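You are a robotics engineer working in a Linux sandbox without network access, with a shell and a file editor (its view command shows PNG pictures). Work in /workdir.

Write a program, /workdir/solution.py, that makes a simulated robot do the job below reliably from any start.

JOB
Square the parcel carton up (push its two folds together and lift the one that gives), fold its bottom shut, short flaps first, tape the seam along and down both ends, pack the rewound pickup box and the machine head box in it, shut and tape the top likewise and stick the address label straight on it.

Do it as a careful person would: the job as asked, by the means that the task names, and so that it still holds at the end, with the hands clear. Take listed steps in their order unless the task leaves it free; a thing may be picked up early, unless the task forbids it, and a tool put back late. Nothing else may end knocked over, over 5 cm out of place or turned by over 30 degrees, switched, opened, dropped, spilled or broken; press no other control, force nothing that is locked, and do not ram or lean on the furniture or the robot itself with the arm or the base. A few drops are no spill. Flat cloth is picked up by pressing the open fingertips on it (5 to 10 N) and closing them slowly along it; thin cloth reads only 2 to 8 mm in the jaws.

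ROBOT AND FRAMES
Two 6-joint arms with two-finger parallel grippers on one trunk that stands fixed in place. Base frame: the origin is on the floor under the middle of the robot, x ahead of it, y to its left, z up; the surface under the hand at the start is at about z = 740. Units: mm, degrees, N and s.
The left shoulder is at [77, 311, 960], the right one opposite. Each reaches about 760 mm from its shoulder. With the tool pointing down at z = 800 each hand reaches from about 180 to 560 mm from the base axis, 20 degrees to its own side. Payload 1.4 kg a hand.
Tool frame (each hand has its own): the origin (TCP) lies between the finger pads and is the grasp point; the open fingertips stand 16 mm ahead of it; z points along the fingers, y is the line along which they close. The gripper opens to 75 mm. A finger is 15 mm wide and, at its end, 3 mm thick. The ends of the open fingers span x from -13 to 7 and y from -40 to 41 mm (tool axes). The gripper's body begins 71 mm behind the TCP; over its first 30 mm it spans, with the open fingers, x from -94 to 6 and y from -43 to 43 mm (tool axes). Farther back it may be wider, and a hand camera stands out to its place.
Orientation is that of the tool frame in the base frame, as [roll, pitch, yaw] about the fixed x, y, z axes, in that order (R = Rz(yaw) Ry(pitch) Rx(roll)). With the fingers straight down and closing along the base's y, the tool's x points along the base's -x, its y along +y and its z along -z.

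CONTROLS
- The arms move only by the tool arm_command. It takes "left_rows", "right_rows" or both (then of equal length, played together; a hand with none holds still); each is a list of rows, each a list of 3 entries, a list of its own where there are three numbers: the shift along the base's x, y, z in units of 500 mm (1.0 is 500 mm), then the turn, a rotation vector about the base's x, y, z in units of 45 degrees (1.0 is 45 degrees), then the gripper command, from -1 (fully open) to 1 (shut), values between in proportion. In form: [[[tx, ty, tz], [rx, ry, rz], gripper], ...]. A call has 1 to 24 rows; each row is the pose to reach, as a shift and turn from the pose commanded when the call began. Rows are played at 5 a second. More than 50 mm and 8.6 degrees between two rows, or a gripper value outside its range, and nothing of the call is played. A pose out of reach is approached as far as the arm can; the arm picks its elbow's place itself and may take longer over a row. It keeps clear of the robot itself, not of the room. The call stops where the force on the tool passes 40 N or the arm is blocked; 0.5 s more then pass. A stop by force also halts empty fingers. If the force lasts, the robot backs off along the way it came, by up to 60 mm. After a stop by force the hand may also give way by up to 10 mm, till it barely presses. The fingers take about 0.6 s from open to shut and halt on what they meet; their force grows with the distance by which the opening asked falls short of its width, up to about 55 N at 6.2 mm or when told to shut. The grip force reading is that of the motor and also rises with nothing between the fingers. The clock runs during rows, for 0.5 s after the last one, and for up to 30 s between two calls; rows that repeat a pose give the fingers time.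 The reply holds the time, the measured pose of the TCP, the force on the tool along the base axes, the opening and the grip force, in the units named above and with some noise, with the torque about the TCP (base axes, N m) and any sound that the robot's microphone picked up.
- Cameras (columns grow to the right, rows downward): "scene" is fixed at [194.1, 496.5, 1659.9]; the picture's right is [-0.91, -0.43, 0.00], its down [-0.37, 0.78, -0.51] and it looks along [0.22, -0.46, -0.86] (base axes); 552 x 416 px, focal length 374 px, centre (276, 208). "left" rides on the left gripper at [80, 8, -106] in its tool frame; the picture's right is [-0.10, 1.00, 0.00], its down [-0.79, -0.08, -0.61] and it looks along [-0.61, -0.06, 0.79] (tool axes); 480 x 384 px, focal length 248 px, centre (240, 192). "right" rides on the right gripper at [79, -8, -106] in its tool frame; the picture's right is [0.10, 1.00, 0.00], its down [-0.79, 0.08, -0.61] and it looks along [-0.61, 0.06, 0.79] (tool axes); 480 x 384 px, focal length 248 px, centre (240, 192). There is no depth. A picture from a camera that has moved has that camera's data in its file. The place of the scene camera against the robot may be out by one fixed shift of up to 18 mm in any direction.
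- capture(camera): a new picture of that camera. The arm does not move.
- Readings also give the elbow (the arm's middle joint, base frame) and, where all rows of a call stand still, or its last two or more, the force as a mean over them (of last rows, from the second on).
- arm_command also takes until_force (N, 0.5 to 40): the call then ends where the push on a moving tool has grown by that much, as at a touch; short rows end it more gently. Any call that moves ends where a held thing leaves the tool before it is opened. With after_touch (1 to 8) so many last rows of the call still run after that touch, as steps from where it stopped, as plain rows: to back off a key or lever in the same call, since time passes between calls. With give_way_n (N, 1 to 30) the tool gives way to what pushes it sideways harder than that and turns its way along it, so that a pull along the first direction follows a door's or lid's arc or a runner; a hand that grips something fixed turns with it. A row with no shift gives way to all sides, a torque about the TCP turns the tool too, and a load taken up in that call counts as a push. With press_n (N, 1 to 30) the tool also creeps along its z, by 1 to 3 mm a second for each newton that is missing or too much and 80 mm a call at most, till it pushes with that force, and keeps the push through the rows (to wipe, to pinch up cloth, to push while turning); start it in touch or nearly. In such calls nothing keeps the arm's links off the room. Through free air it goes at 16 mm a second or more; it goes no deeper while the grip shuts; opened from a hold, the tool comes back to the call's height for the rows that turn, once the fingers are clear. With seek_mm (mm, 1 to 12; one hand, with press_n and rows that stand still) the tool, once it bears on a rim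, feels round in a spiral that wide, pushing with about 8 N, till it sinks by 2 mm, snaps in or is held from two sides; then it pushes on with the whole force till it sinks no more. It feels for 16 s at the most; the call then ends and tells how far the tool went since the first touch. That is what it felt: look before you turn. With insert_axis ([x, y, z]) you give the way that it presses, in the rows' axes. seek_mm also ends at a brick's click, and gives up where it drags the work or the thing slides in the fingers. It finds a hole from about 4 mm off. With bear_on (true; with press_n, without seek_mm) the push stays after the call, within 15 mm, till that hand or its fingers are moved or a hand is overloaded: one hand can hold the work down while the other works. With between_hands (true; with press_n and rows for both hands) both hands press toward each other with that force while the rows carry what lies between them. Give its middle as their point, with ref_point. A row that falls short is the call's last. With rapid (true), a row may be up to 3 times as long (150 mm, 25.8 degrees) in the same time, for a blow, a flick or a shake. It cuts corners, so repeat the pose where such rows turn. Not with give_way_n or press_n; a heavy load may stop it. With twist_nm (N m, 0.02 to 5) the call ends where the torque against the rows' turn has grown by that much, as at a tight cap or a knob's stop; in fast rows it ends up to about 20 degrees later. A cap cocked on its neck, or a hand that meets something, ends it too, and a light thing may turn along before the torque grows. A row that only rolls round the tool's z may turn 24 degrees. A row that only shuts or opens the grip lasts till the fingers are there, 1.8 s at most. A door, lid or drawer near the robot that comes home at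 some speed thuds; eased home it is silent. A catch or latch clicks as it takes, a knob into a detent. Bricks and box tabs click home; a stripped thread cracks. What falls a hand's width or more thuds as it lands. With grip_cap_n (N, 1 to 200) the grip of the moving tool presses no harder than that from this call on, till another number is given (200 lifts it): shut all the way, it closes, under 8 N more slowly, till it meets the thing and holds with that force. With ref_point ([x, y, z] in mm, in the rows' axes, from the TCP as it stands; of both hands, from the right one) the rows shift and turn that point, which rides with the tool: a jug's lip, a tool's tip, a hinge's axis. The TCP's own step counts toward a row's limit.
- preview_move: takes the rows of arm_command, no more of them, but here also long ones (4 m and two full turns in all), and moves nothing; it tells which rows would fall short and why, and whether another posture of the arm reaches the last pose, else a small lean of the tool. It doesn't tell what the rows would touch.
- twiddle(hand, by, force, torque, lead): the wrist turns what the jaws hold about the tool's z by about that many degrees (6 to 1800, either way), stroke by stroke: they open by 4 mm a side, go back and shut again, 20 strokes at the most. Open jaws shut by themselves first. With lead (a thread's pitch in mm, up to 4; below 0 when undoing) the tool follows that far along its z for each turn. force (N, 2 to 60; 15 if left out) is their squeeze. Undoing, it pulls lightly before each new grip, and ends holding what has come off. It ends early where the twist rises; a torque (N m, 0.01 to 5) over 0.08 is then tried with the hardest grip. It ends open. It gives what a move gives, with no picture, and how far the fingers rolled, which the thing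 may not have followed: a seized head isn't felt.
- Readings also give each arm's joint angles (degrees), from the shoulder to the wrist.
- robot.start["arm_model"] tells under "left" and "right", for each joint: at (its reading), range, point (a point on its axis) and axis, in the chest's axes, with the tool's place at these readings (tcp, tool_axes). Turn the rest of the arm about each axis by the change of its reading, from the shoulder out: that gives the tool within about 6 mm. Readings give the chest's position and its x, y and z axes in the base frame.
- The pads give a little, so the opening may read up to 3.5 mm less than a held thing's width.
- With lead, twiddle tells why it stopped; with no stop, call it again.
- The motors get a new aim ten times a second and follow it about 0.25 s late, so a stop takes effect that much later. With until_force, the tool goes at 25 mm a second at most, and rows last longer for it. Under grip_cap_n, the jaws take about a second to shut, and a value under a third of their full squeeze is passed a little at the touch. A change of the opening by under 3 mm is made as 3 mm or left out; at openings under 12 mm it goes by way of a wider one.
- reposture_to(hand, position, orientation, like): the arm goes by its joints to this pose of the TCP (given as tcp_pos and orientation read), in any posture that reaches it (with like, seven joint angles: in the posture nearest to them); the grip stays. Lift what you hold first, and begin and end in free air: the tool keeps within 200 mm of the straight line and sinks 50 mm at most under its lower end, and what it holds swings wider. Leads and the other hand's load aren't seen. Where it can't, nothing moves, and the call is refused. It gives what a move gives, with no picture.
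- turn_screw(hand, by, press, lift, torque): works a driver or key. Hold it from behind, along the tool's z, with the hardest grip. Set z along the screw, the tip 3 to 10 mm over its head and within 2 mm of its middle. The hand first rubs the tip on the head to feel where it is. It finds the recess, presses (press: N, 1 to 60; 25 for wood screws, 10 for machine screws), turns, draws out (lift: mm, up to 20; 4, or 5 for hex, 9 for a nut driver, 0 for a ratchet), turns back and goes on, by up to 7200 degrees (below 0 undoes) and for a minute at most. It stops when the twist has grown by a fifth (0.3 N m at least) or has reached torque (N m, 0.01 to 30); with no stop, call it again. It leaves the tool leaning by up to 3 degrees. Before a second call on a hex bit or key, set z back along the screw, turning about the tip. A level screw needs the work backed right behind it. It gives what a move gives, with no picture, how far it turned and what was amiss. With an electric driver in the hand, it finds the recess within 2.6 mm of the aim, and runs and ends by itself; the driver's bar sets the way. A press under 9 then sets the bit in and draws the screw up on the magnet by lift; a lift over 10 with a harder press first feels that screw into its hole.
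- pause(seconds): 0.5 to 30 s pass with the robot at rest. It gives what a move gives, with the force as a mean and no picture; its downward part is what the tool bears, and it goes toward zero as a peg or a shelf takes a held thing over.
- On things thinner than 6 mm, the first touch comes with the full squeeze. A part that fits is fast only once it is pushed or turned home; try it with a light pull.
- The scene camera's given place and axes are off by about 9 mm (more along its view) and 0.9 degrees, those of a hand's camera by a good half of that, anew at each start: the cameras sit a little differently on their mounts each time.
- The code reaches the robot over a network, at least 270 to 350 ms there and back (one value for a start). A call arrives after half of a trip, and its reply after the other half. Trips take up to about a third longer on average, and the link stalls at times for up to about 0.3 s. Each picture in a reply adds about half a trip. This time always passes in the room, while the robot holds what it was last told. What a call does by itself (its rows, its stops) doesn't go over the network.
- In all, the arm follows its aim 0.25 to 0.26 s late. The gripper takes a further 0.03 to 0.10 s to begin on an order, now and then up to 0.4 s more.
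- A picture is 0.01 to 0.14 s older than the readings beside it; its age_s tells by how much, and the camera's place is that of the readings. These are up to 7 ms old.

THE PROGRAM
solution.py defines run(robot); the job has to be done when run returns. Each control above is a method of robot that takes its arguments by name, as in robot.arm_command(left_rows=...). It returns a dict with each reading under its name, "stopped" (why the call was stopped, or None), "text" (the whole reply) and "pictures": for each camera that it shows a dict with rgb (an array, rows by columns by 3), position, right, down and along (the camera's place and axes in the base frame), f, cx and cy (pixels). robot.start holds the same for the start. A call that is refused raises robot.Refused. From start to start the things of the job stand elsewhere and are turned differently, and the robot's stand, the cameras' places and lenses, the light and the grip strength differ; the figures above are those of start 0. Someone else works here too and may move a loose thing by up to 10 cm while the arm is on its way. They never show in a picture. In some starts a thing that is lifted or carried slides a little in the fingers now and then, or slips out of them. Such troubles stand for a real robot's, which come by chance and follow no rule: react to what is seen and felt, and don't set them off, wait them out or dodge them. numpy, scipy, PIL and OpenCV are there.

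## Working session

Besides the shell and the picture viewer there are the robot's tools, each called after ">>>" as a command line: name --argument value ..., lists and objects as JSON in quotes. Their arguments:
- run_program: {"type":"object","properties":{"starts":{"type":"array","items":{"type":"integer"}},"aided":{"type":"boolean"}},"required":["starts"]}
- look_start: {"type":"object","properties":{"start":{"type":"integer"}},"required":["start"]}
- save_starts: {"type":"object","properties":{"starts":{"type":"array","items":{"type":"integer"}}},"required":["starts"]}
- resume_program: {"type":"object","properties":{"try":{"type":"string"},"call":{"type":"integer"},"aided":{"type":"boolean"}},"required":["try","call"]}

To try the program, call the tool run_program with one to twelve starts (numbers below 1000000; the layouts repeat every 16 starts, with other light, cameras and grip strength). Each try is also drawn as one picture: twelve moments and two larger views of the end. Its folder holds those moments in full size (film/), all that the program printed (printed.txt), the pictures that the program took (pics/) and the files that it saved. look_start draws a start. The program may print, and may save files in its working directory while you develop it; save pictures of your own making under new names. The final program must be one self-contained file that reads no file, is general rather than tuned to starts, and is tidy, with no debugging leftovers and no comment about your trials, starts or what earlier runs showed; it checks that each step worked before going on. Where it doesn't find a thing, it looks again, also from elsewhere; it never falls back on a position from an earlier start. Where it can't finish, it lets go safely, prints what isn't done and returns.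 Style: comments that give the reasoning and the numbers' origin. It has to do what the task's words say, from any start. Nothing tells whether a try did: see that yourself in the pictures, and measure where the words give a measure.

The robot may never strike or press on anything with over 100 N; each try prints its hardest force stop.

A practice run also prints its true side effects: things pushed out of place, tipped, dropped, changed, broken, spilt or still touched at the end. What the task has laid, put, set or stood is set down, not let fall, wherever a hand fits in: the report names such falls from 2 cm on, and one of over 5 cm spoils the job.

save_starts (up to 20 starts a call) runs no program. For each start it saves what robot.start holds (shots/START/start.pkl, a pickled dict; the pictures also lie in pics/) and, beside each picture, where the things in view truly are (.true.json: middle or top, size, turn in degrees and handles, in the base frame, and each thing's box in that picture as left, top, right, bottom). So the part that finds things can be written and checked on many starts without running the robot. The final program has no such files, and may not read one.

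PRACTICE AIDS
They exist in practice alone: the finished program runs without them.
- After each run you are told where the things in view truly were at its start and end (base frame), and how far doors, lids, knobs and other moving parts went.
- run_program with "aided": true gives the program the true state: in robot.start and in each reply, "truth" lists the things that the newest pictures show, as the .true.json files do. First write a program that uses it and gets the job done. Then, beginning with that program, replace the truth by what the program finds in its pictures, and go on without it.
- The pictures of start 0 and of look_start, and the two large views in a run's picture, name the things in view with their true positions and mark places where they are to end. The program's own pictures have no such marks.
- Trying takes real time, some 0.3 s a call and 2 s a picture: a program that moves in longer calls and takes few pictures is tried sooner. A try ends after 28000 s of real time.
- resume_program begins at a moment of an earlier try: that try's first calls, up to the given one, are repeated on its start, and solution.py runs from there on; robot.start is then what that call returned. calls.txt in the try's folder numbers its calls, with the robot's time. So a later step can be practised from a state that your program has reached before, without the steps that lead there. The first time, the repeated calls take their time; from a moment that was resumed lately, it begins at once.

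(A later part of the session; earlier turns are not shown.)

```bash
cd /workdir; sed -n 1,16p core.py; sed -n 1,6p eyes.py; sed -n 1,5p job.py; sed -n '/^class Job/,/def best_pushes/p' job.py; grep -n "self.note(\|self.sighted(\|self.begin(\|self.troubled(" job.py watch.py plan.py eyes.py core.py | awk -F: '{print $1":"$2":"$3$4}' | sed 's/  */ /g' | cut -c1-110; sed -n '/^class Arms/,/def heard/p' core.py
```

```text
import copy
import functools
import itertools
import re
from collections import Counter, namedtuple

import cv2
import numpy as np
from scipy.linalg import block_diag
from scipy.optimize import least_squares
from scipy.sparse.csgraph import dijkstra
from scipy.spatial.transform import Rotation


# ---------------------------------------------------------------- geometry

from things import *


# ---------------------------------------------------------------- seeing

# Ranges of log(red / green), log(blue / green) and log brightness. Each is taken against
from watch import *


# ---------------------------------------------------------------- grips and ways

class Job(Watcher):
    def __init__(self, robot):
        super().__init__(robot)
        self.held, self.hold = dict.fromkeys(HANDS), None  # what each hand carries; the hand's pose on it
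        self.holding = False  # the left hand keeps the long flaps shut
        self.gun_home, self.checked, self.relaid = None, 0, 0
        self.pinched, self.fetched, self.done = set(), set(), []
        self.beside = -31  # how far from the seam the next box is set down
        self.above = 10  # the right fingertip has to meet the flat carton's upper layer, which is 3.5 mm thick

    # ------------------------------------------------------------ squaring up

    def best_pushes(self, *skip):
job.py:212: self.note(f'closing {tips()["left"][2].0f} {tips()["right"][2]
job.py:224: self.note(f'closing {width().0f} {tips()["right"][2] - height
job.py:232: self.note(f'closing {newtons} {width().0f} {tips()["right"][2] - height
job.py:241: self.note(f'closing lift {before - width().0f}')
job.py:248: self.note('opened')
job.py:253: self.note('upright')
job.py:259: self.note('overbent')
job.py:312: self.note('pinched')
job.py:315: self.note('hanging')
job.py:325: self.note('landing')
job.py:350: self.note('dragged')
job.py:433: self.note('squeezed')
job.py:435: self.note('lifted')
job.py:437: self.note('carried')
job.py:439: self.note('laid')
job.py:478: self.note('flared')
job.py:513: self.note(f'closing far {angle.0f} {newtons}')
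job.py:522: self.note('folded far')
job.py:557: self.note('folding 80')
job.py:559: self.note('folded ' + side)
job.py:591: self.note('folding 60')
job.py:594: self.note('folding 28')
job.py:596: self.note('folding 54')
job.py:599: self.note('folded near')
job.py:630: self.note('corner')
job.py:648: self.note('flattened')
job.py:657: self.note('latched')
job.py:672: self.note('shut')
job.py:699: self.note('gun taken')
job.py:727: self.note('gun put')
job.py:829: self.note('roll', place(), self.exerted('right', -self.hold.p @ self.hold.R) @ carton.R)
job.py:882: self.note('held down')
job.py:914: self.note('taped')
job.py:928: self.note('box taken')
job.py:938: self.note('box down')
job.py:951: self.note('box put')
job.py:1136: self.note('at label')
job.py:1141: self.note('peeled')
job.py:1156: self.note('laid')
job.py:1166: self.troubled(trouble)
job.py:1167: self.note('pinned')
job.py:1172: self.note('released')
job.py:1192: self.note('labelled')
job.py:1296: self.begin(step)
job.py:1302: self.troubled(trouble)
watch.py:205: self.sighted(name, found)
watch.py:313: self.sighted(name, found)
watch.py:390: self.note('strip', 100 * np.linalg.norm((middle - beside)[, 
watch.py:406: self.sighted('hold', found)
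watch.py:413: self.sighted('laid', found)
watch.py:432: self.sighted('tape', found._replace(values=V(score.argmax() - 66, score.max() * 100)))
class Arms:
    """Plays wanted poses on the robot. The joints are springs, so a push or a carried weight
    is made by commanding each joint beyond its wanted angle by torque / stiffness."""

    stretch = .06

    def __init__(self, robot):
        self.robot, self.reply, self.sounds = robot, robot.start, []
        self.load = {h: (0.0, 0 * Z) for h in HANDS}
        self.bias = {h: np.zeros(15) for h in HANDS}  # of the joints (degrees), the arm's place (mm) and its camera's seat
        self.sent, self.adrift = {h: self.reading(h) for h in HANDS}, set()  # commanded poses; those known only roughly
        self.want = {h: Way(*self.pose(h), 75, FREE) for h in HANDS}

    def call(self, name, **args):
        reply = getattr(self.robot, name)(**args)
        if 'left_tcp_pos' in reply:
            self.reply = reply
        self.sounds += re.findall(r'\w+', ' '.join(re.findall(r'heard:(.*)', reply['text'])))
        return reply

    def heard(self, sound):
```

```bash
cd /workdir; grep -h "plan.*packing" runs/097_start129/log.txt runs/097_start141/log.txt runs/097_start137/log.txt runs/097_start140/log.txt| sed 's/([^)]*)//g' | tr '\n' ' '; sed -n '/^class Job/,/# -* the tape/p' job.py | sed -n 13,600p | grep -v "self.note("
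```

```text
   plan right packing  10    plan right packing  10    plan right packing  4    plan right packing  6    plan right packing  4    plan right packing  5    plan left packing  9    plan left packing  7    plan left packing  5    plan left packing  4    plan right packing  10    plan right packing  -4    plan left packing  6    plan left packing  6    plan right packing  13    plan right packing  12    plan right packing  11    plan right packing  11     def best_pushes(self, *skip):
        """The pushes, two at the most, that bring the flat carton to where its folds are easiest to get at."""
        boxes, origin = self.room('carton', 'board', *skip) + grown(BODY, 12), Pose(0 * Z, np.eye(3))
        options = grid((16, 24, 32), (-14, 0, 14), (-30, 0))
        paths = {hand: [fold_path(origin, hand, 2, *option) for option in options] for hand in HANDS}
        costs = {hand: np.array([fold_cost(hand, *option) / 2 for option in options]) for hand in HANDS}
        outline = np.array(grid(np.linspace(-113, 263, 9), np.linspace(-ON_FLAPS, ON_FLAPS, 7), (5,)))

        def gap(flat):
            return clearance(flat.p + outline @ flat.R.T, 0, self.room('carton', *skip), 0)

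        def ease(flat):
            merits = []
            for hand in HANDS:
                placed = [[Way(*within(flat, way), way.opening) for way in path] for path in paths[hand]]
                merits.append((np.minimum(self.rate(hand, placed, boxes, self.things['board']), 16) - costs[hand]).max())
            # It must stay on the table, and far enough out to be taken by its near flap later.
            cramped = max(self.edge + 110 - (flat.p + flat.R[:, 0] * 75)[0], 0) / 2 + max(410 - flat.p[0], 0) / 5
            return min(merits) + sum(merits) / 5 - cramped - max(min(gap(self.flat), 25) - gap(flat), 0)

        def pushes(flat):
            for way, half, length in (-Y, ON_FLAPS, 130), (Y, ON_FLAPS, 130), (X, 188, 60):
                for off in -length, 0, length:
                    edge = -way * half + np.cross(Z, way) * off
                    point, tip = flat.p + flat.R @ (X * 75 + edge), (edge - np.cross(Z, way) * np.sign(off) * 37) * (off != 0)
                    if self.push_plan(point, flat.R @ way * 70, rated=True) > 5:
                        yield from ((point, flat.R @ way * by, tip) for by in (40, 75, 110))

        def tried(before, flat):
            after = [(before + [push], pushed(flat, *push)) for push in pushes(flat)]
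            return [(ease(flat) - sum(2.5 + np.linalg.norm(push[1]) / 60 for push in plan), plan, flat) for plan, flat in after]

        plans = [(ease(self.flat), [], self.flat)]
        if plans[0][0] < 15:
            firsts = sorted(tried([], self.flat), key=lambda plan: -plan[0])
            plans += firsts + [plan for _, *first in firsts[:5] for plan in tried(*first)]
        return max(plans, key=lambda plan: plan[0])

    def push_plan(self, edge, by, rated=False):
        """Ways that set both open fingertips behind an edge and push it along."""
        out, low = -unit(by), edge[2] < TABLE + 10

        def pushing(tilt, roll):
            return [at_tip(edge + out * gap + Z * up, tool(azimuth(out), tilt, roll), -Z * newtons * low, 75)
                    for gap, up, newtons in [(28, 40, 0), (28, 4, 0), (26, 0, 2), (by @ out, 0, 1), (20 + by @ out, 40, 0)]]

        # The fin must not be what meets the edge.
        options = grid(range(0, 41, 8), (0,)) + grid(range(0 if low else -32, 41, 8)[:6 if low else 1], (180,))
        around = self.room('carton', 'board'), self.things['board']
        if rated:
            return self.rate('right', [pushing(*option)[1:4:2] for option in options], *around).max()
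        return pushing(*self.plan('right', pushing, options, *around, lambda tilt, roll: abs(tilt - 8) / 8))

    def push(self, edge, by):
        ways, before = self.push_plan(edge, by), self.whereabouts('carton').p
        self.go('right', ways[0])
        self.confirm('carton', 'right')
        self.move('right', *[way._replace(p=way.p + self.whereabouts('carton').p - before) for way in ways], step=12)

    def square_up(self):
        for _ in range(3 * (self.angle < 12)):
            plan = self.best_pushes()[1]
            if not plan:
                break
            self.push(*plan[0][:2])
            self.flat = pushed(self.flat, *plan[0])
            self.things['carton'] = tube(self.flat, self.angle)
            self.find('carton')
        self.push_open()
        self.find('carton')

    def push_open(self):
        """Pushes the folds together and lifts the right one, which gives."""
        option = {}
        for hand in HANDS:
            def pushing(*option):
                return fold_path(self.flat, hand, self.angle, *option)

            option[hand] = self.plan(hand, pushing, grid(range(12, 41, 4), range(-18, 19, 6), (-30, -15, 0, 15)),
                                     self.room('carton', 'board') + grown(BODY, 12), self.things['board'],
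                                     functools.partial(fold_cost, hand))
            self.go(hand, raised(pushing(*option[hand])[0], 45))
        self.confirm('carton', *HANDS)
        if self.carton:
            return
        right, first = self.flat.R[:, 0], self.angle
        inward = {'left': right, 'right': -right}
        fold = {h: fold_path(self.flat, h, first, *option[h])[0].p - fold_way(self.flat, h, option[h], 0 * Z, first).p for h in HANDS}

        def both(*stages, step=8):
            """Stages: the walls' angle, the push, and how hard the right hand bears down."""
            self.move_both(*[[fold_way(self.flat, h, option[h], fold[h], angle, newtons, down if h == 'right' else 4)
                              for angle, newtons, down in stages] for h in HANDS], step=step)

        def tips():
            ends = {h: self.pose(h)[0] + self.pose(h)[1] @ V(0, -self.want[h].opening / 2 * np.sign(self.want[h].R[2, 1]), 16)
                    for h in HANDS}
            return {'left': ends['left'], 'right': ends['right'] - fold_rise(self.flat, first)}

        def width():
            return np.linalg.norm(tips()['right'] - tips()['left'])

        def level():
            fold['right'][2] += .7 * (height - tips()['right'][2])

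        # The left fingertip stands on the table, against the lower layer. The right one has to meet the
        # upper layer, 9 to 12 mm up: only so has the push a lever, of 5 mm, on the creases.
        flat = first < 12
        both((first, 0, 0))
        for h in HANDS:
            fold[h][2] = TABLE - 2
        both((first, 0, 4 * flat))
        fold = tips()
        height = fold['right'][2] = fold['right'][2] + flat * (self.above - 3 * sin(option['right'][0]))
        both((first, 0, 0), (first, 0, 0))
        # A push made before both tips touch would swing the right one up over the card.
        for step in 14, 12, 10, 8, 8, 8, 8, 8, 8:
            before = width()
            level()
            fold['right'] += inward['right'] * step
            both((first, 0, 0), step=4)
            if before - width() < step / 2 and width() < 395:
                break
        self.stretch = .1
        for newtons in (4, 8, 13, 17, 20) if flat else (3,):
            if newtons < 10:
                level()
            for h, tip in tips().items():
                fold[h] += inward[h] * ((tip - fold[h]) @ inward[h] + 2 * (newtons < 15))
            both((first, newtons, 0), (first, newtons, 0))
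            # The arms give by about a millimetre for each newton.
            if flat and (width() < 338 - newtons or tips()['right'][2] > height + 6.5):
                self.above -= 1.2
                raise Trouble('a fingertip has slipped over its fold')
        if flat:
            before = width()
            for angles in (3, 6, 10), (14, 18), (22, 26):
                both(*[(angle, newtons, -1) for angle in angles])
                if before - width() > 7:
                    break
            else:
                self.above += 1.4
                raise Trouble('the carton has not opened')
        both(*[(angle, newtons, 0) for angle, newtons in [(34, 9), (44, 5), (58, 4), (72, 3), (84, 3)] if angle > first])

        # The creases spring back by 47 degrees, so the walls are bent on to their stop at 135. The left hand
        # has to make way for that; the right one bears down, so that the table holds the carton.
        both((92, 3, 4), (102, 2.5, 10))
        self.move('left', Way(push=FREE))
        away = self.want['left'].p + unit((BASE['left'] - self.want['left'].p) * V(1, 1, 0)) * 70 - right * 40 + Z * 130
        self.move('left', backed(self.want['left'], 25), Way(away), step=25)
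        self.move('right', *[fold_way(self.flat, 'right', option['right'], fold['right'], *stage)
                             for stage in [(110, 1.5, 10), (120, 1, 9), (128, 1, 8), (137, 1, 10), (137, 1, 10)]], step=7)
        last = [fold_way(self.flat, 'right', option['right'], fold['right'], angle) for angle in (125, 105, 85)]
        self.move('right', *[raised(way, up) for way, up in zip(last, (5, 12, 25))], raised(last[-1], 60), step=12)
        self.flat, self.angle = Pose(self.flat.p - right * 10, self.flat.R), 87
        self.things['carton'] = grown(tube(self.flat, self.angle), 15)

    # ------------------------------------------------------------ turning the carton

    def stand_up(self):
        """Lifts the lying carton by its upper flap and stands it on the work spot, that flap's end up."""
        shape, forward = self.carton[2:], heading(self.seam - 90)
        self.creased, self.upright = set(), self.carton.foot
        # With its flaps open below, it hangs less steeply than it is held, and lands beyond the aim.
        goal = self.spot - forward * (HALF[1] + CARD / 2 + self.carton.foot - ON_BOTTOM)

        def standing_up(along, skew, sign, raised_by, bent, tilts=(0, 25, 50, 70, 90)):
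            edge, az = self.carton.at(0, HALF[1] + CARD / 2, -self.carton.foot), azimuth(self.carton.R[:, 0])
            ways = []
            for tilt in tilts:
                k = np.clip((tilt - 8) / 56, 0, 1)
                lift = np.interp(tilt, (0, 20, 64, 74), (0, 15, 15, 0))
                carton = tipped(edge + (goal - edge) * k + Z * lift, az + (self.seam - az) * k, tilt, *shape)
                ways.append(carton.pinch('far', np.interp(tilt, (0, 70), (-raised_by, bent)), along, skew, sign))
            return ways

        def stand(*option):
            ways = standing_up(*option)
            level = Way(self.carton.pinch('far', -5, *option[:3]).p, ways[0].R, 75, FREE)
            return [backed(level, 55), level, *ways, ways[-1]._replace(p=ways[-1].p + forward * 15 + Z * 25)]

        def cost(along, skew, sign, raised_by, bent):
            return abs(along) / 8 + abs(skew) / 15 + raised_by / 5 + bent / 3

        options = grid((-25, 0, 25), range(-45, 46, 15), (1, -1), (20, 32, 44), (0, 8, 16))
        touched = [[self.carton.flap_box('far', 0)]] * 2 + [[]] * 6
        for _ in range(2):
            easy = [stand(*option) for option in options if option[3] < 40]
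            away = self.carton.at(0, -HALF[1] + 12, HALF[2] + FLAP), -self.carton.R[:, 2] * 45
            if (self.rate('right', easy, self.room('carton'), touched).max() > 9 or self.carton.c[0] > 430
                    or self.push_plan(*away, rated=True) < 3):
                break
            self.push(*away)
            self.carton = self.carton._replace(c=self.carton.c - self.carton.R[:, 2] * 45)
            self.find('carton')
            touched = [[self.carton.flap_box('far', 0)]] * 2 + [[]] * 6
        option = self.plan('right', stand, options, self.room('carton'), touched, cost)
        self.go('right', stand(*option)[0])
        self.confirm('carton', 'right')
        if not self.carton:
            return
        before, level, first = stand(*option)[:3]
        self.move('right', before, level, first._replace(opening=75), step=12)
        self.pinch('right')
        self.load['right'] = 2.0, V(0, 0, 0)
        self.move('right', *standing_up(*option, tilts=range(5, 71, 5)), step=15)
        self.load['right'] = 0.0, V(0, 0, 0)
        self.move('right', *standing_up(*option, tilts=(74, 78, 82)), step=8)
        # Where the hanging edge has landed isn't known: go on forward and down till the hand sinks no more.
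        lowest = standing_up(*option)[-1].p[2]
        for _ in range(14):
            height, way = self.pose('right')[0][2], self.want['right']
            p = way.p + forward * 13
            p[2] = max(p[2] - 12, height - 15)
            self.move('right', Way(p), step=6)
            if height - self.pose('right')[0][2] < 3 and height < lowest + 28:
                break
        self.move('right', Way(self.pose('right')[0] - forward * 10))
        # Folding the short flaps will turn it back by some degrees.
        goal = self.on_spot()._replace(R=Rz(self.seam + 3)).pinch('far', option[4], *option[:3])
        self.drag(goal._replace(p=goal.p - forward * 15))
        self.pinched = {'far'}
        self.find('carton')

    def pinch(self, hand):
        """Shuts the jaws on a flap; the pads give, so its 3.5 mm read as about 2."""
        self.grip(hand, 0)
        if not .9 < self.opening(hand) < 9:
            raise Trouble(f'the {hand} hand has missed the flap')

    def on_spot(self):
        return self.carton._replace(c=self.spot + Z * self.carton.foot, R=Rz(self.seam))

    def drag(self, goal):
        """Slides the carton by the pinched flap, lifted a little so that it can't tip, and lets go."""
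        here = self.want['right']
        goal = Way(V(*goal.p[:2], here.p[2]), goal.R, 0, FREE)
        lift = wrench(Z * 1.5 + unit(goal.p - here.p) * .7)
        self.move('right', *[raised(way, 6)._replace(push=lift) for way in (here, goal)], goal, goal, step=10, turn=3)
        self.grip('right', 50)
        self.move('right', raised(self.want['right'], 25), backed(raised(self.want['right'], 25), 25), step=20)
        self.carton = self.on_spot()
        self.things['carton'] = [self.carton.block()]

    def off_spot(self, mm, degrees):
        """Whether the carton stands too far off for the arms. Two drags in a row will do."""
        turn = azimuth(self.carton.R[:, 0]) - azimuth(BASE['left'] - self.carton.c) - 1
        return ((np.linalg.norm(self.carton.c - self.on_spot().c) > mm or abs(turn) > degrees)
                and self.done[-2:] != ['bring_to_spot'] * 2)

    def bring_to_spot(self):
        def dragging(side, skew, sign):
            ways = [carton.pinch(side, self.flaps[side], 0, skew, sign) for carton in (self.carton, self.on_spot())]
            return [raised(ways[0], 45, 60), *ways, raised(ways[1], 45, 60)]

        option = self.plan('right', dragging, grid(('near', 'far'), range(-45, 46, 15), (1, -1)), self.room('carton'),
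                           cost=lambda side, skew, sign: abs(skew) / 15 + max(self.flaps[side] - 15, 0))
        self.go('right', dragging(*option)[0])
        self.confirm('carton', 'right')
< truncated lines 261-295 >
....carton.R[:, 0]), TABLE + np.linalg.norm(arm) + 18
            landing = [edge + Rz(last_az) @ exp(X * angle) @ arm for angle in (52, 62, 72, 81, 90)]
            return [(start, az), (start + Z * 25, az), (V(*start[:2], high) + heading(az - 90) * 30, az),
                    (V(*landing[0][:2], high), last_az), *[(p, last_az) for p in landing[1:]]]

        def pad(hand, option, station, gap=0, newtons=0, lift=0):
            (swing, roll), (p, az) = option, station
            out = heading(az) * (1 if hand == 'left' else -1)
            R = exp(heading(az) * swing) @ tool(azimuth(-out), 48, roll)
            return at_tip(p + out * (HALF[0] + CARD / 2 + gap), R, Z * lift - out * newtons, 75,
                          V(0, 37.5 * np.sign(R[:, 1] @ out), 16))

        grips, stations = {}, course()
        for hand in HANDS:
            def rolling(*option):
                return [pad(hand, option, stations[0], 25), *[pad(hand, option, s) for s in stations[::2]],
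                        pad(hand, option, stations[-1], 25)]

            grips[hand] = self.plan(hand, rolling, grid(range(-50, 21, 10), (90, -90)), self.room('carton'),
                                    cost=lambda swing, roll: abs(swing + 15) / 10)
            self.go(hand, pad(hand, grips[hand], stations[0], 25))
        self.confirm('carton', *HANDS)
        stations = course()

        def both(*stages, step=10):
            self.move_both(*[[pad(h, grips[h], *stage) for stage in stages] for h in HANDS], step=step, turn=3)

        both((stations[0], 0, 0), (stations[0], 0, 7), step=7)
        both(*[(s, 0, 7, 1.3) for s in stations[1:3]], step=7)
        both((stations[3], 0, 7, 1.3))
        both(*[(s, 0, 7, .5) for s in stations[4:]], ((stations[-1][0] - Z * 5, last_az), 0, 7), step=8)
        both((stations[-1], 0, 0), (stations[-1], 25, 0), ((stations[-1][0] + Z * 40, last_az), 35, 0), step=15)
        self.carton = tipped(edge + heading(last_az - 90) * (ON_FLAPS + ON_BOTTOM), last_az, 0, ON_BOTTOM,
                             -self.carton.skew)
        self.flaps, self.creased = dict.fromkeys(SIDES, 0), set()
        self.allow_for_carton()
        self.find('carton')

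    # ------------------------------------------------------------ folding shut

    def card(self, *skip):
        """The standing carton's walls and flaps."""
        return self.carton.walls() + [self.carton.flap_box(side, angle)
                                      for side, angle in self.flaps.items() if side not in skip]

    def bending(self, side, angle, along, skew, sign, moment):
        """Turns a long flap in a pinch, with the crease's moment (N m), and holds the carton down by its hinge."""
        way, (hinge, F) = self.carton.pinch(side, angle, along, skew, sign), self.carton.flap(side, 0)
        force = -Z * 3 if angle > 0 else -Z * 7 + F[:, 1] * moment / .16
        return way._replace(push=wrench(force, hinge + self.carton.R[:, 0] * along * .8 - way.p)
                            + np.r_[0, 0, 0, F[:, 0] * moment])

    def flare(self, side):
        """A long flap that leans in by 2.5 degrees stops the short ones dead, so one that has been
        pinched is bent outward. It springs back to about a third."""
        def flaring(*option):
            ways = [self.carton.pinch(side, angle, *option) for angle in (self.flaps[side], -26, -10)]
            return [backed(ways[0], 50, 50), *ways, backed(ways[-1], 50, 45)]

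        hand = 'left' if side == 'far' else 'right'
        options = grid((75,), range(-75, -29, 15), (1, -1)) if side == 'far' else grid((0, -50), range(-45, 46, 15), (1, -1))
        self.things['carton'] = self.card()
        option = self.plan(hand, flaring, options, self.room('carton') + self.arm(OTHER[hand]), self.card(side))
        self.go(hand, flaring(*option)[0])
        self.confirm('carton', hand)
        self.move(hand, *[way._replace(opening=50) for way in flaring(*option)[:2]], step=15)
        self.pinch(hand)
        self.move(hand, *[self.bending(side, angle, *option, moment) for angle, moment in
                          [(self.flaps[side], 0), (-10, -.2), (-18, -.24), (-26, -.26)]], step=8, turn=4)
        self.move(hand, self.bending(side, -10, *option, 0), turn=6)
        self.let_go(hand)
        self.flaps[side], self.things['carton'] = -8, self.card()
        self.pinched.discard(side)
        self.find('carton')

    def fold_far(self):
        """Pushes the far flap shut with the left fingertip while the right hand holds the carton. The tip
        slides on card, so it pushes along the flap's normal, and never gets far ahead of the flap."""
        carton, first = self.carton, self.flaps['far']
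        hinge, inward = carton.flap('far', 0)[0], carton.R[:, 1]

        def way(option, angle, newtons=0):
            az, tilt, roll, rise = option
            R = tool(azimuth(inward) + az, tilt * (1 - rise * np.clip(angle / 90, 0, 1)), roll)
            return at_tip(hinge + carton.flap('far', angle)[1] @ V(0, 3, 60) + carton.R[:, 0] * 60, R,
                          -carton.flap('far', max(angle - 10, 0))[1][:, 1] * newtons)

        angles = np.linspace(first - 24, 90, 5)

        def folding(*option):
            return [way(option, angle) for angle in angles]

        options = grid(range(-90, 91, 15), (30, 40, 50, 60), range(-150, 181, 30), (0, .3, .6))
        touched = [self.card('far') + [carton.flap_box('far', max(angle, first))] for angle in angles]
        option = self.plan('left', folding, options, self.room('carton') + self.arm('right'), touched,
                           lambda *option: np.linalg.norm(log(way(option, 90).R @ self.straddle(0, 0, 18).R.T)) / 20)
        self.things['carton'] = self.card()
        self.go('left', way(option, first - 24))
        self.against('left', [way(option, first - 8), way(option, first + 4, 3), way(option, first + 14, 5)])
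        newtons, angle = 5, first
        while newtons < 10:
            tip = self.pose('left')[0] + self.pose('left')[1] @ TIP - hinge - self.error('right')[0] * V(1, 1, 0)
            before, angle = angle, np.degrees(np.arctan2(tip @ inward, tip[2])) + 3
            if angle > 76:
                break
            newtons += angle < before + 7
            self.against('left', [way(option, min(angle + 20, 90), newtons)], step=6)
        else:
            raise Trouble('the far flap does not fold')
        self.against('left', [way(option, 90, 6)], step=6)
        self.flaps['far'] = 90

    def flap_way(self, side, option, angle, tilt, by_tip, force=0 * Z):
        """The right hand on a flap: with its tip on the face, or with the sloping back of its fingers on the edge."""
        extra, yaw, lean, off = option
        (hinge, F), inward = self.carton.flap(side, angle), -self.carton.R @ SIDES[side]
        R = exp(inward * lean) @ tool(azimuth(inward) + yaw, tilt + extra)
        point, radius = (V(0, 0, 16), by_tip) if by_tip else (V(-26, 0, -11), FLAP)
        return at_tip(hinge + F @ V(off, 2, radius), R, inward * force[0] + Z * force[2], tip=point)

    def fold_short(self, side):
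        """A level push on a flap slides or shears the open carton, and a fingertip slips on a steep one.
        So the back of the fingers bears down on the flap's edge, which also holds the carton to the table,
        and then rolls onto its tip. Bent on to 124 degrees, the flap stays at 68."""
        # Angle of the flap, tilt of the hand, the tip's distance from the hinge; level and downward force.
        stages = [(0, -14, 0, 0, 0), (5, -14, 0, 2, 5.5), (15, -14, 0, 1.4, 5.3), (28, -18, 0, .7, 5),
                  (45, -27, 0, .3, 4.5), (62, -36, 0, 0, 4.5), (80, -38, 0, 0, 5.5), (88, -34, 46, 0, 5.5),
                  (98, -26, 52, 0, 5.5), (110, -16, 57, -.3, 5.2), (124, -8, 60, -.6, 5)]

        def ways(option, stages):
            return [self.flap_way(side, option, *stage[:3], V(stage[3], 0, -stage[4])) for stage in stages]

        def folding(*option):
            return [raised(ways(option, stages[:1])[0], 25), *ways(option, stages[::2])]

        options = grid((-6, 0, 6), (-24, -12, 0, 12), range(-30, 31, 6), range(-30, 31, 10))
        option = self.plan('right', folding, options, self.room('carton') + self.arm('left'),
                           [self.carton.flap_box(other, self.flaps[other]) for other in ('near', 'far')],
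                           lambda extra, yaw, lean, off: abs(extra) / 3 + abs(yaw) / 8 + abs(lean) / 10 + abs(off) / 15)
        self.things['carton'] = self.card()
        self.go('right', folding(*option)[0])
        self.confirm('carton', 'right')
        rest = [stage for stage in stages if stage[0] >= self.flaps[side] - 12]
        first = ways(option, rest)[0]._replace(push=FREE)
        self.move('right', raised(first, 25), first, *ways(option, rest[:-4]), step=7, turn=4)
        self.move('right', *ways(option, rest[-4:]), step=7, turn=4)
        if np.linalg.norm(self.error('right')[0]) < 14:
            self.creased.add(side)
        back = ways(option, [(106, -8, 60, 0, 0), (90, -8, 60, 0, 0)])
        self.move('right', *back, raised(back[-1], 70), step=15)
        self.flaps[side] = 65
        self.things['carton'] = self.card()
        self.find('carton')
        if self.flaps[side] < 50:
            self.pinched = {other for other in ('near', 'far') if self.flaps[other] > -3}

    def fold_near(self):
        """Like a short flap, with a crease half as long again. The far flap ends the first go at 60 degrees."""
        by_edge = [(0, -8, 0, 0, 0), (5, -8, 0, 4, 8), (15, -8, 0, 3.2, 8), (28, -10, 0, 2, 7.5), (44, -14, 0, 1.3, 6),
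                   (60, -18, 0, .8, 5.5)]
        by_tip = [(28, 14, 64, 0, 0), (40, 14, 64, 1.6, 1.6), (54, 16, 63, 2.2, 3.4), (70, 20, 61, 1.5, 4.6),
                  (90, 26, 58, .3, 6)]

        def ways(option, stages):
            return [self.flap_way('near', option, *stage[:3], V(stage[3], 0, -stage[4])) for stage in stages]

        def folding(*option):
            return [raised(ways(option, by_edge[:1])[0], 25), *ways(option, by_edge[1::2] + by_tip[::2])]

        options = grid((0, 6, 12), (-15, 0, 15), range(-30, 31, 6), range(-80, 11, 10))
        left = self.arm('left', self.want['left'], self.straddle(0), self.straddle(0, 0, 18))
        option = self.plan('right', folding, options, self.room('carton') + left,
                           [self.carton.flap_box('far', self.flaps['far'])],
                           lambda extra, yaw, lean, off: extra / 3 + abs(yaw) / 8 + abs(lean) / 6 + abs(off + 30) / 15)
        self.things['carton'] = self.card()
        self.go('right', folding(*option)[0])
        self.against('right', ways(option, by_edge), step=7)
        start = ways(option, by_tip)[0]
        self.against('right', [raised(self.want['right'], 8), raised(self.want['right'], 45), raised(start, 25), start], step=15)
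        self.against('right', ways(option, by_tip[:3]), step=6)
        self.against('right', ways(option, by_tip[3:]), step=6)
        self.flaps['near'] = 90

    def let_go(self, hand):
        self.move(hand, Way(push=FREE))
        self.grip(hand, 45)
        self.move(hand, backed(self.want[hand], 60), step=15)

    def shut(self):
        try:
            self.fold_long()
        except Trouble:
            # Once they are let go, the flaps spring up again.
            self.flaps = {side: min(angle, 75 if SIDES[side][0] else 25) for side, angle in self.flaps.items()}
            self.creased = set() if self.setbacks else self.creased
            raise

    def fold_long(self):
        """Folds the long flaps over the short ones; ends with the left hand across the seam."""
        # The carton slides at 1 N, so the left hand holds it by the far flap's corner.
        def corner(skew, sign):
            ways = [self.carton.pinch('far', angle, 88, skew, sign) for angle in (self.flaps['far'], 45)]
            return [backed(ways[0], 55, 50), *ways]

        option = self.plan('left', corner, grid((-55, -65, -75), (1, -1)), self.room('carton'),
                           [self.carton.flap_box('near', 0)], lambda skew, sign: abs(skew + 65) / 5)
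        self.go('left', corner(*option)[0])
        self.confirm('carton', 'left')
        carton, t = self.carton, self.carton.R[:, 0]
        self.move('left', *[way._replace(opening=50) for way in corner(*option)[:2]], step=15)
        self.pinch('left')
        self.move('left', Way(push=wrench(-Z * 3)))

        # A long flap jams on short ones that stand up. The finger's fin is long enough to hold
        # both down, till the far flap has come over them.
        def fin(yaw, lean, off, up, newtons=0):
            along = Rz(yaw) @ t
            R = exp(-along * lean) @ tool(azimuth(along), 42, 180)
            p = carton.at(0, off, HALF[2] - 2 + up) + along * 57 - R @ V(-7, 0, 16)
            return Way(p, R, 0, wrench(-Z * newtons, R @ V(-50, 0, -22)))

        def flattening(*option):
            return [fin(*option, up) for up in (75, 40, -4)]

        touched = [carton.flap_box('near', 0), carton.flap_box('far', 40)]
        fins = self.plan('right', flattening, grid(range(-24, 13, 6), range(0, 31, 5), range(-8, 25, 4)),
                         self.room('carton') + self.arm('left'), touched, lambda yaw, lean, off: abs(yaw) / 8 + lean / 8)
        self.go('right', fin(*fins, 75))
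        self.move('right', fin(*fins, 40), fin(*fins, -4, 4), step=10)

        def turned(angle, moment):
            return self.bending('far', angle, 88, *option, moment)

        self.move('left', *[turned(angle, .22) for angle in (10, 20, 32, 42)], step=8, turn=4)
        self.move('right', fin(*fins[:2], fins[2] + 5, 20), fin(*fins[:2], fins[2] + 10, 75), step=15)
        self.move('left', turned(45, .25), turn=4)
        self.flaps.update(left=86, right=86, far=45)

        self.fold_near()
        press = self.want['right']
        self.move_both([turned(45, 0)._replace(push=FREE), turned(25, 0)._replace(push=FREE)],
                       [press._replace(push=wrench(-Z * 11, press.R @ TIP))], turn=5)
        self.flaps['far'] = 25
        self.let_go('left')
        self.fold_far()

        # A finger that slid over the seam would catch on the near flap's edge, so it comes down from above.
        self.move_both([self.straddle(6, 0, 18, opening) for opening in (0, 14, 22, 30, 38, 44, 50, 50)]
                       + [self.straddle(7), self.straddle(16)], [self.want['right']], step=4, turn=5)
        self.move('right', Way(push=FREE))
        self.move('right', backed(raised(self.want['right'], 30), 40), step=20)
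        if self.error('left')[0][2] > 9 or np.linalg.norm(self.error('left')[0]) > 16:
            raise Trouble('the long flaps are not down')
        self.flaps = dict.fromkeys(SIDES, 90)
        self.things['carton'], self.holding, self.seam_held = [carton.block(CARD)], True, False

    # ------------------------------------------------------------ the tape gun
```

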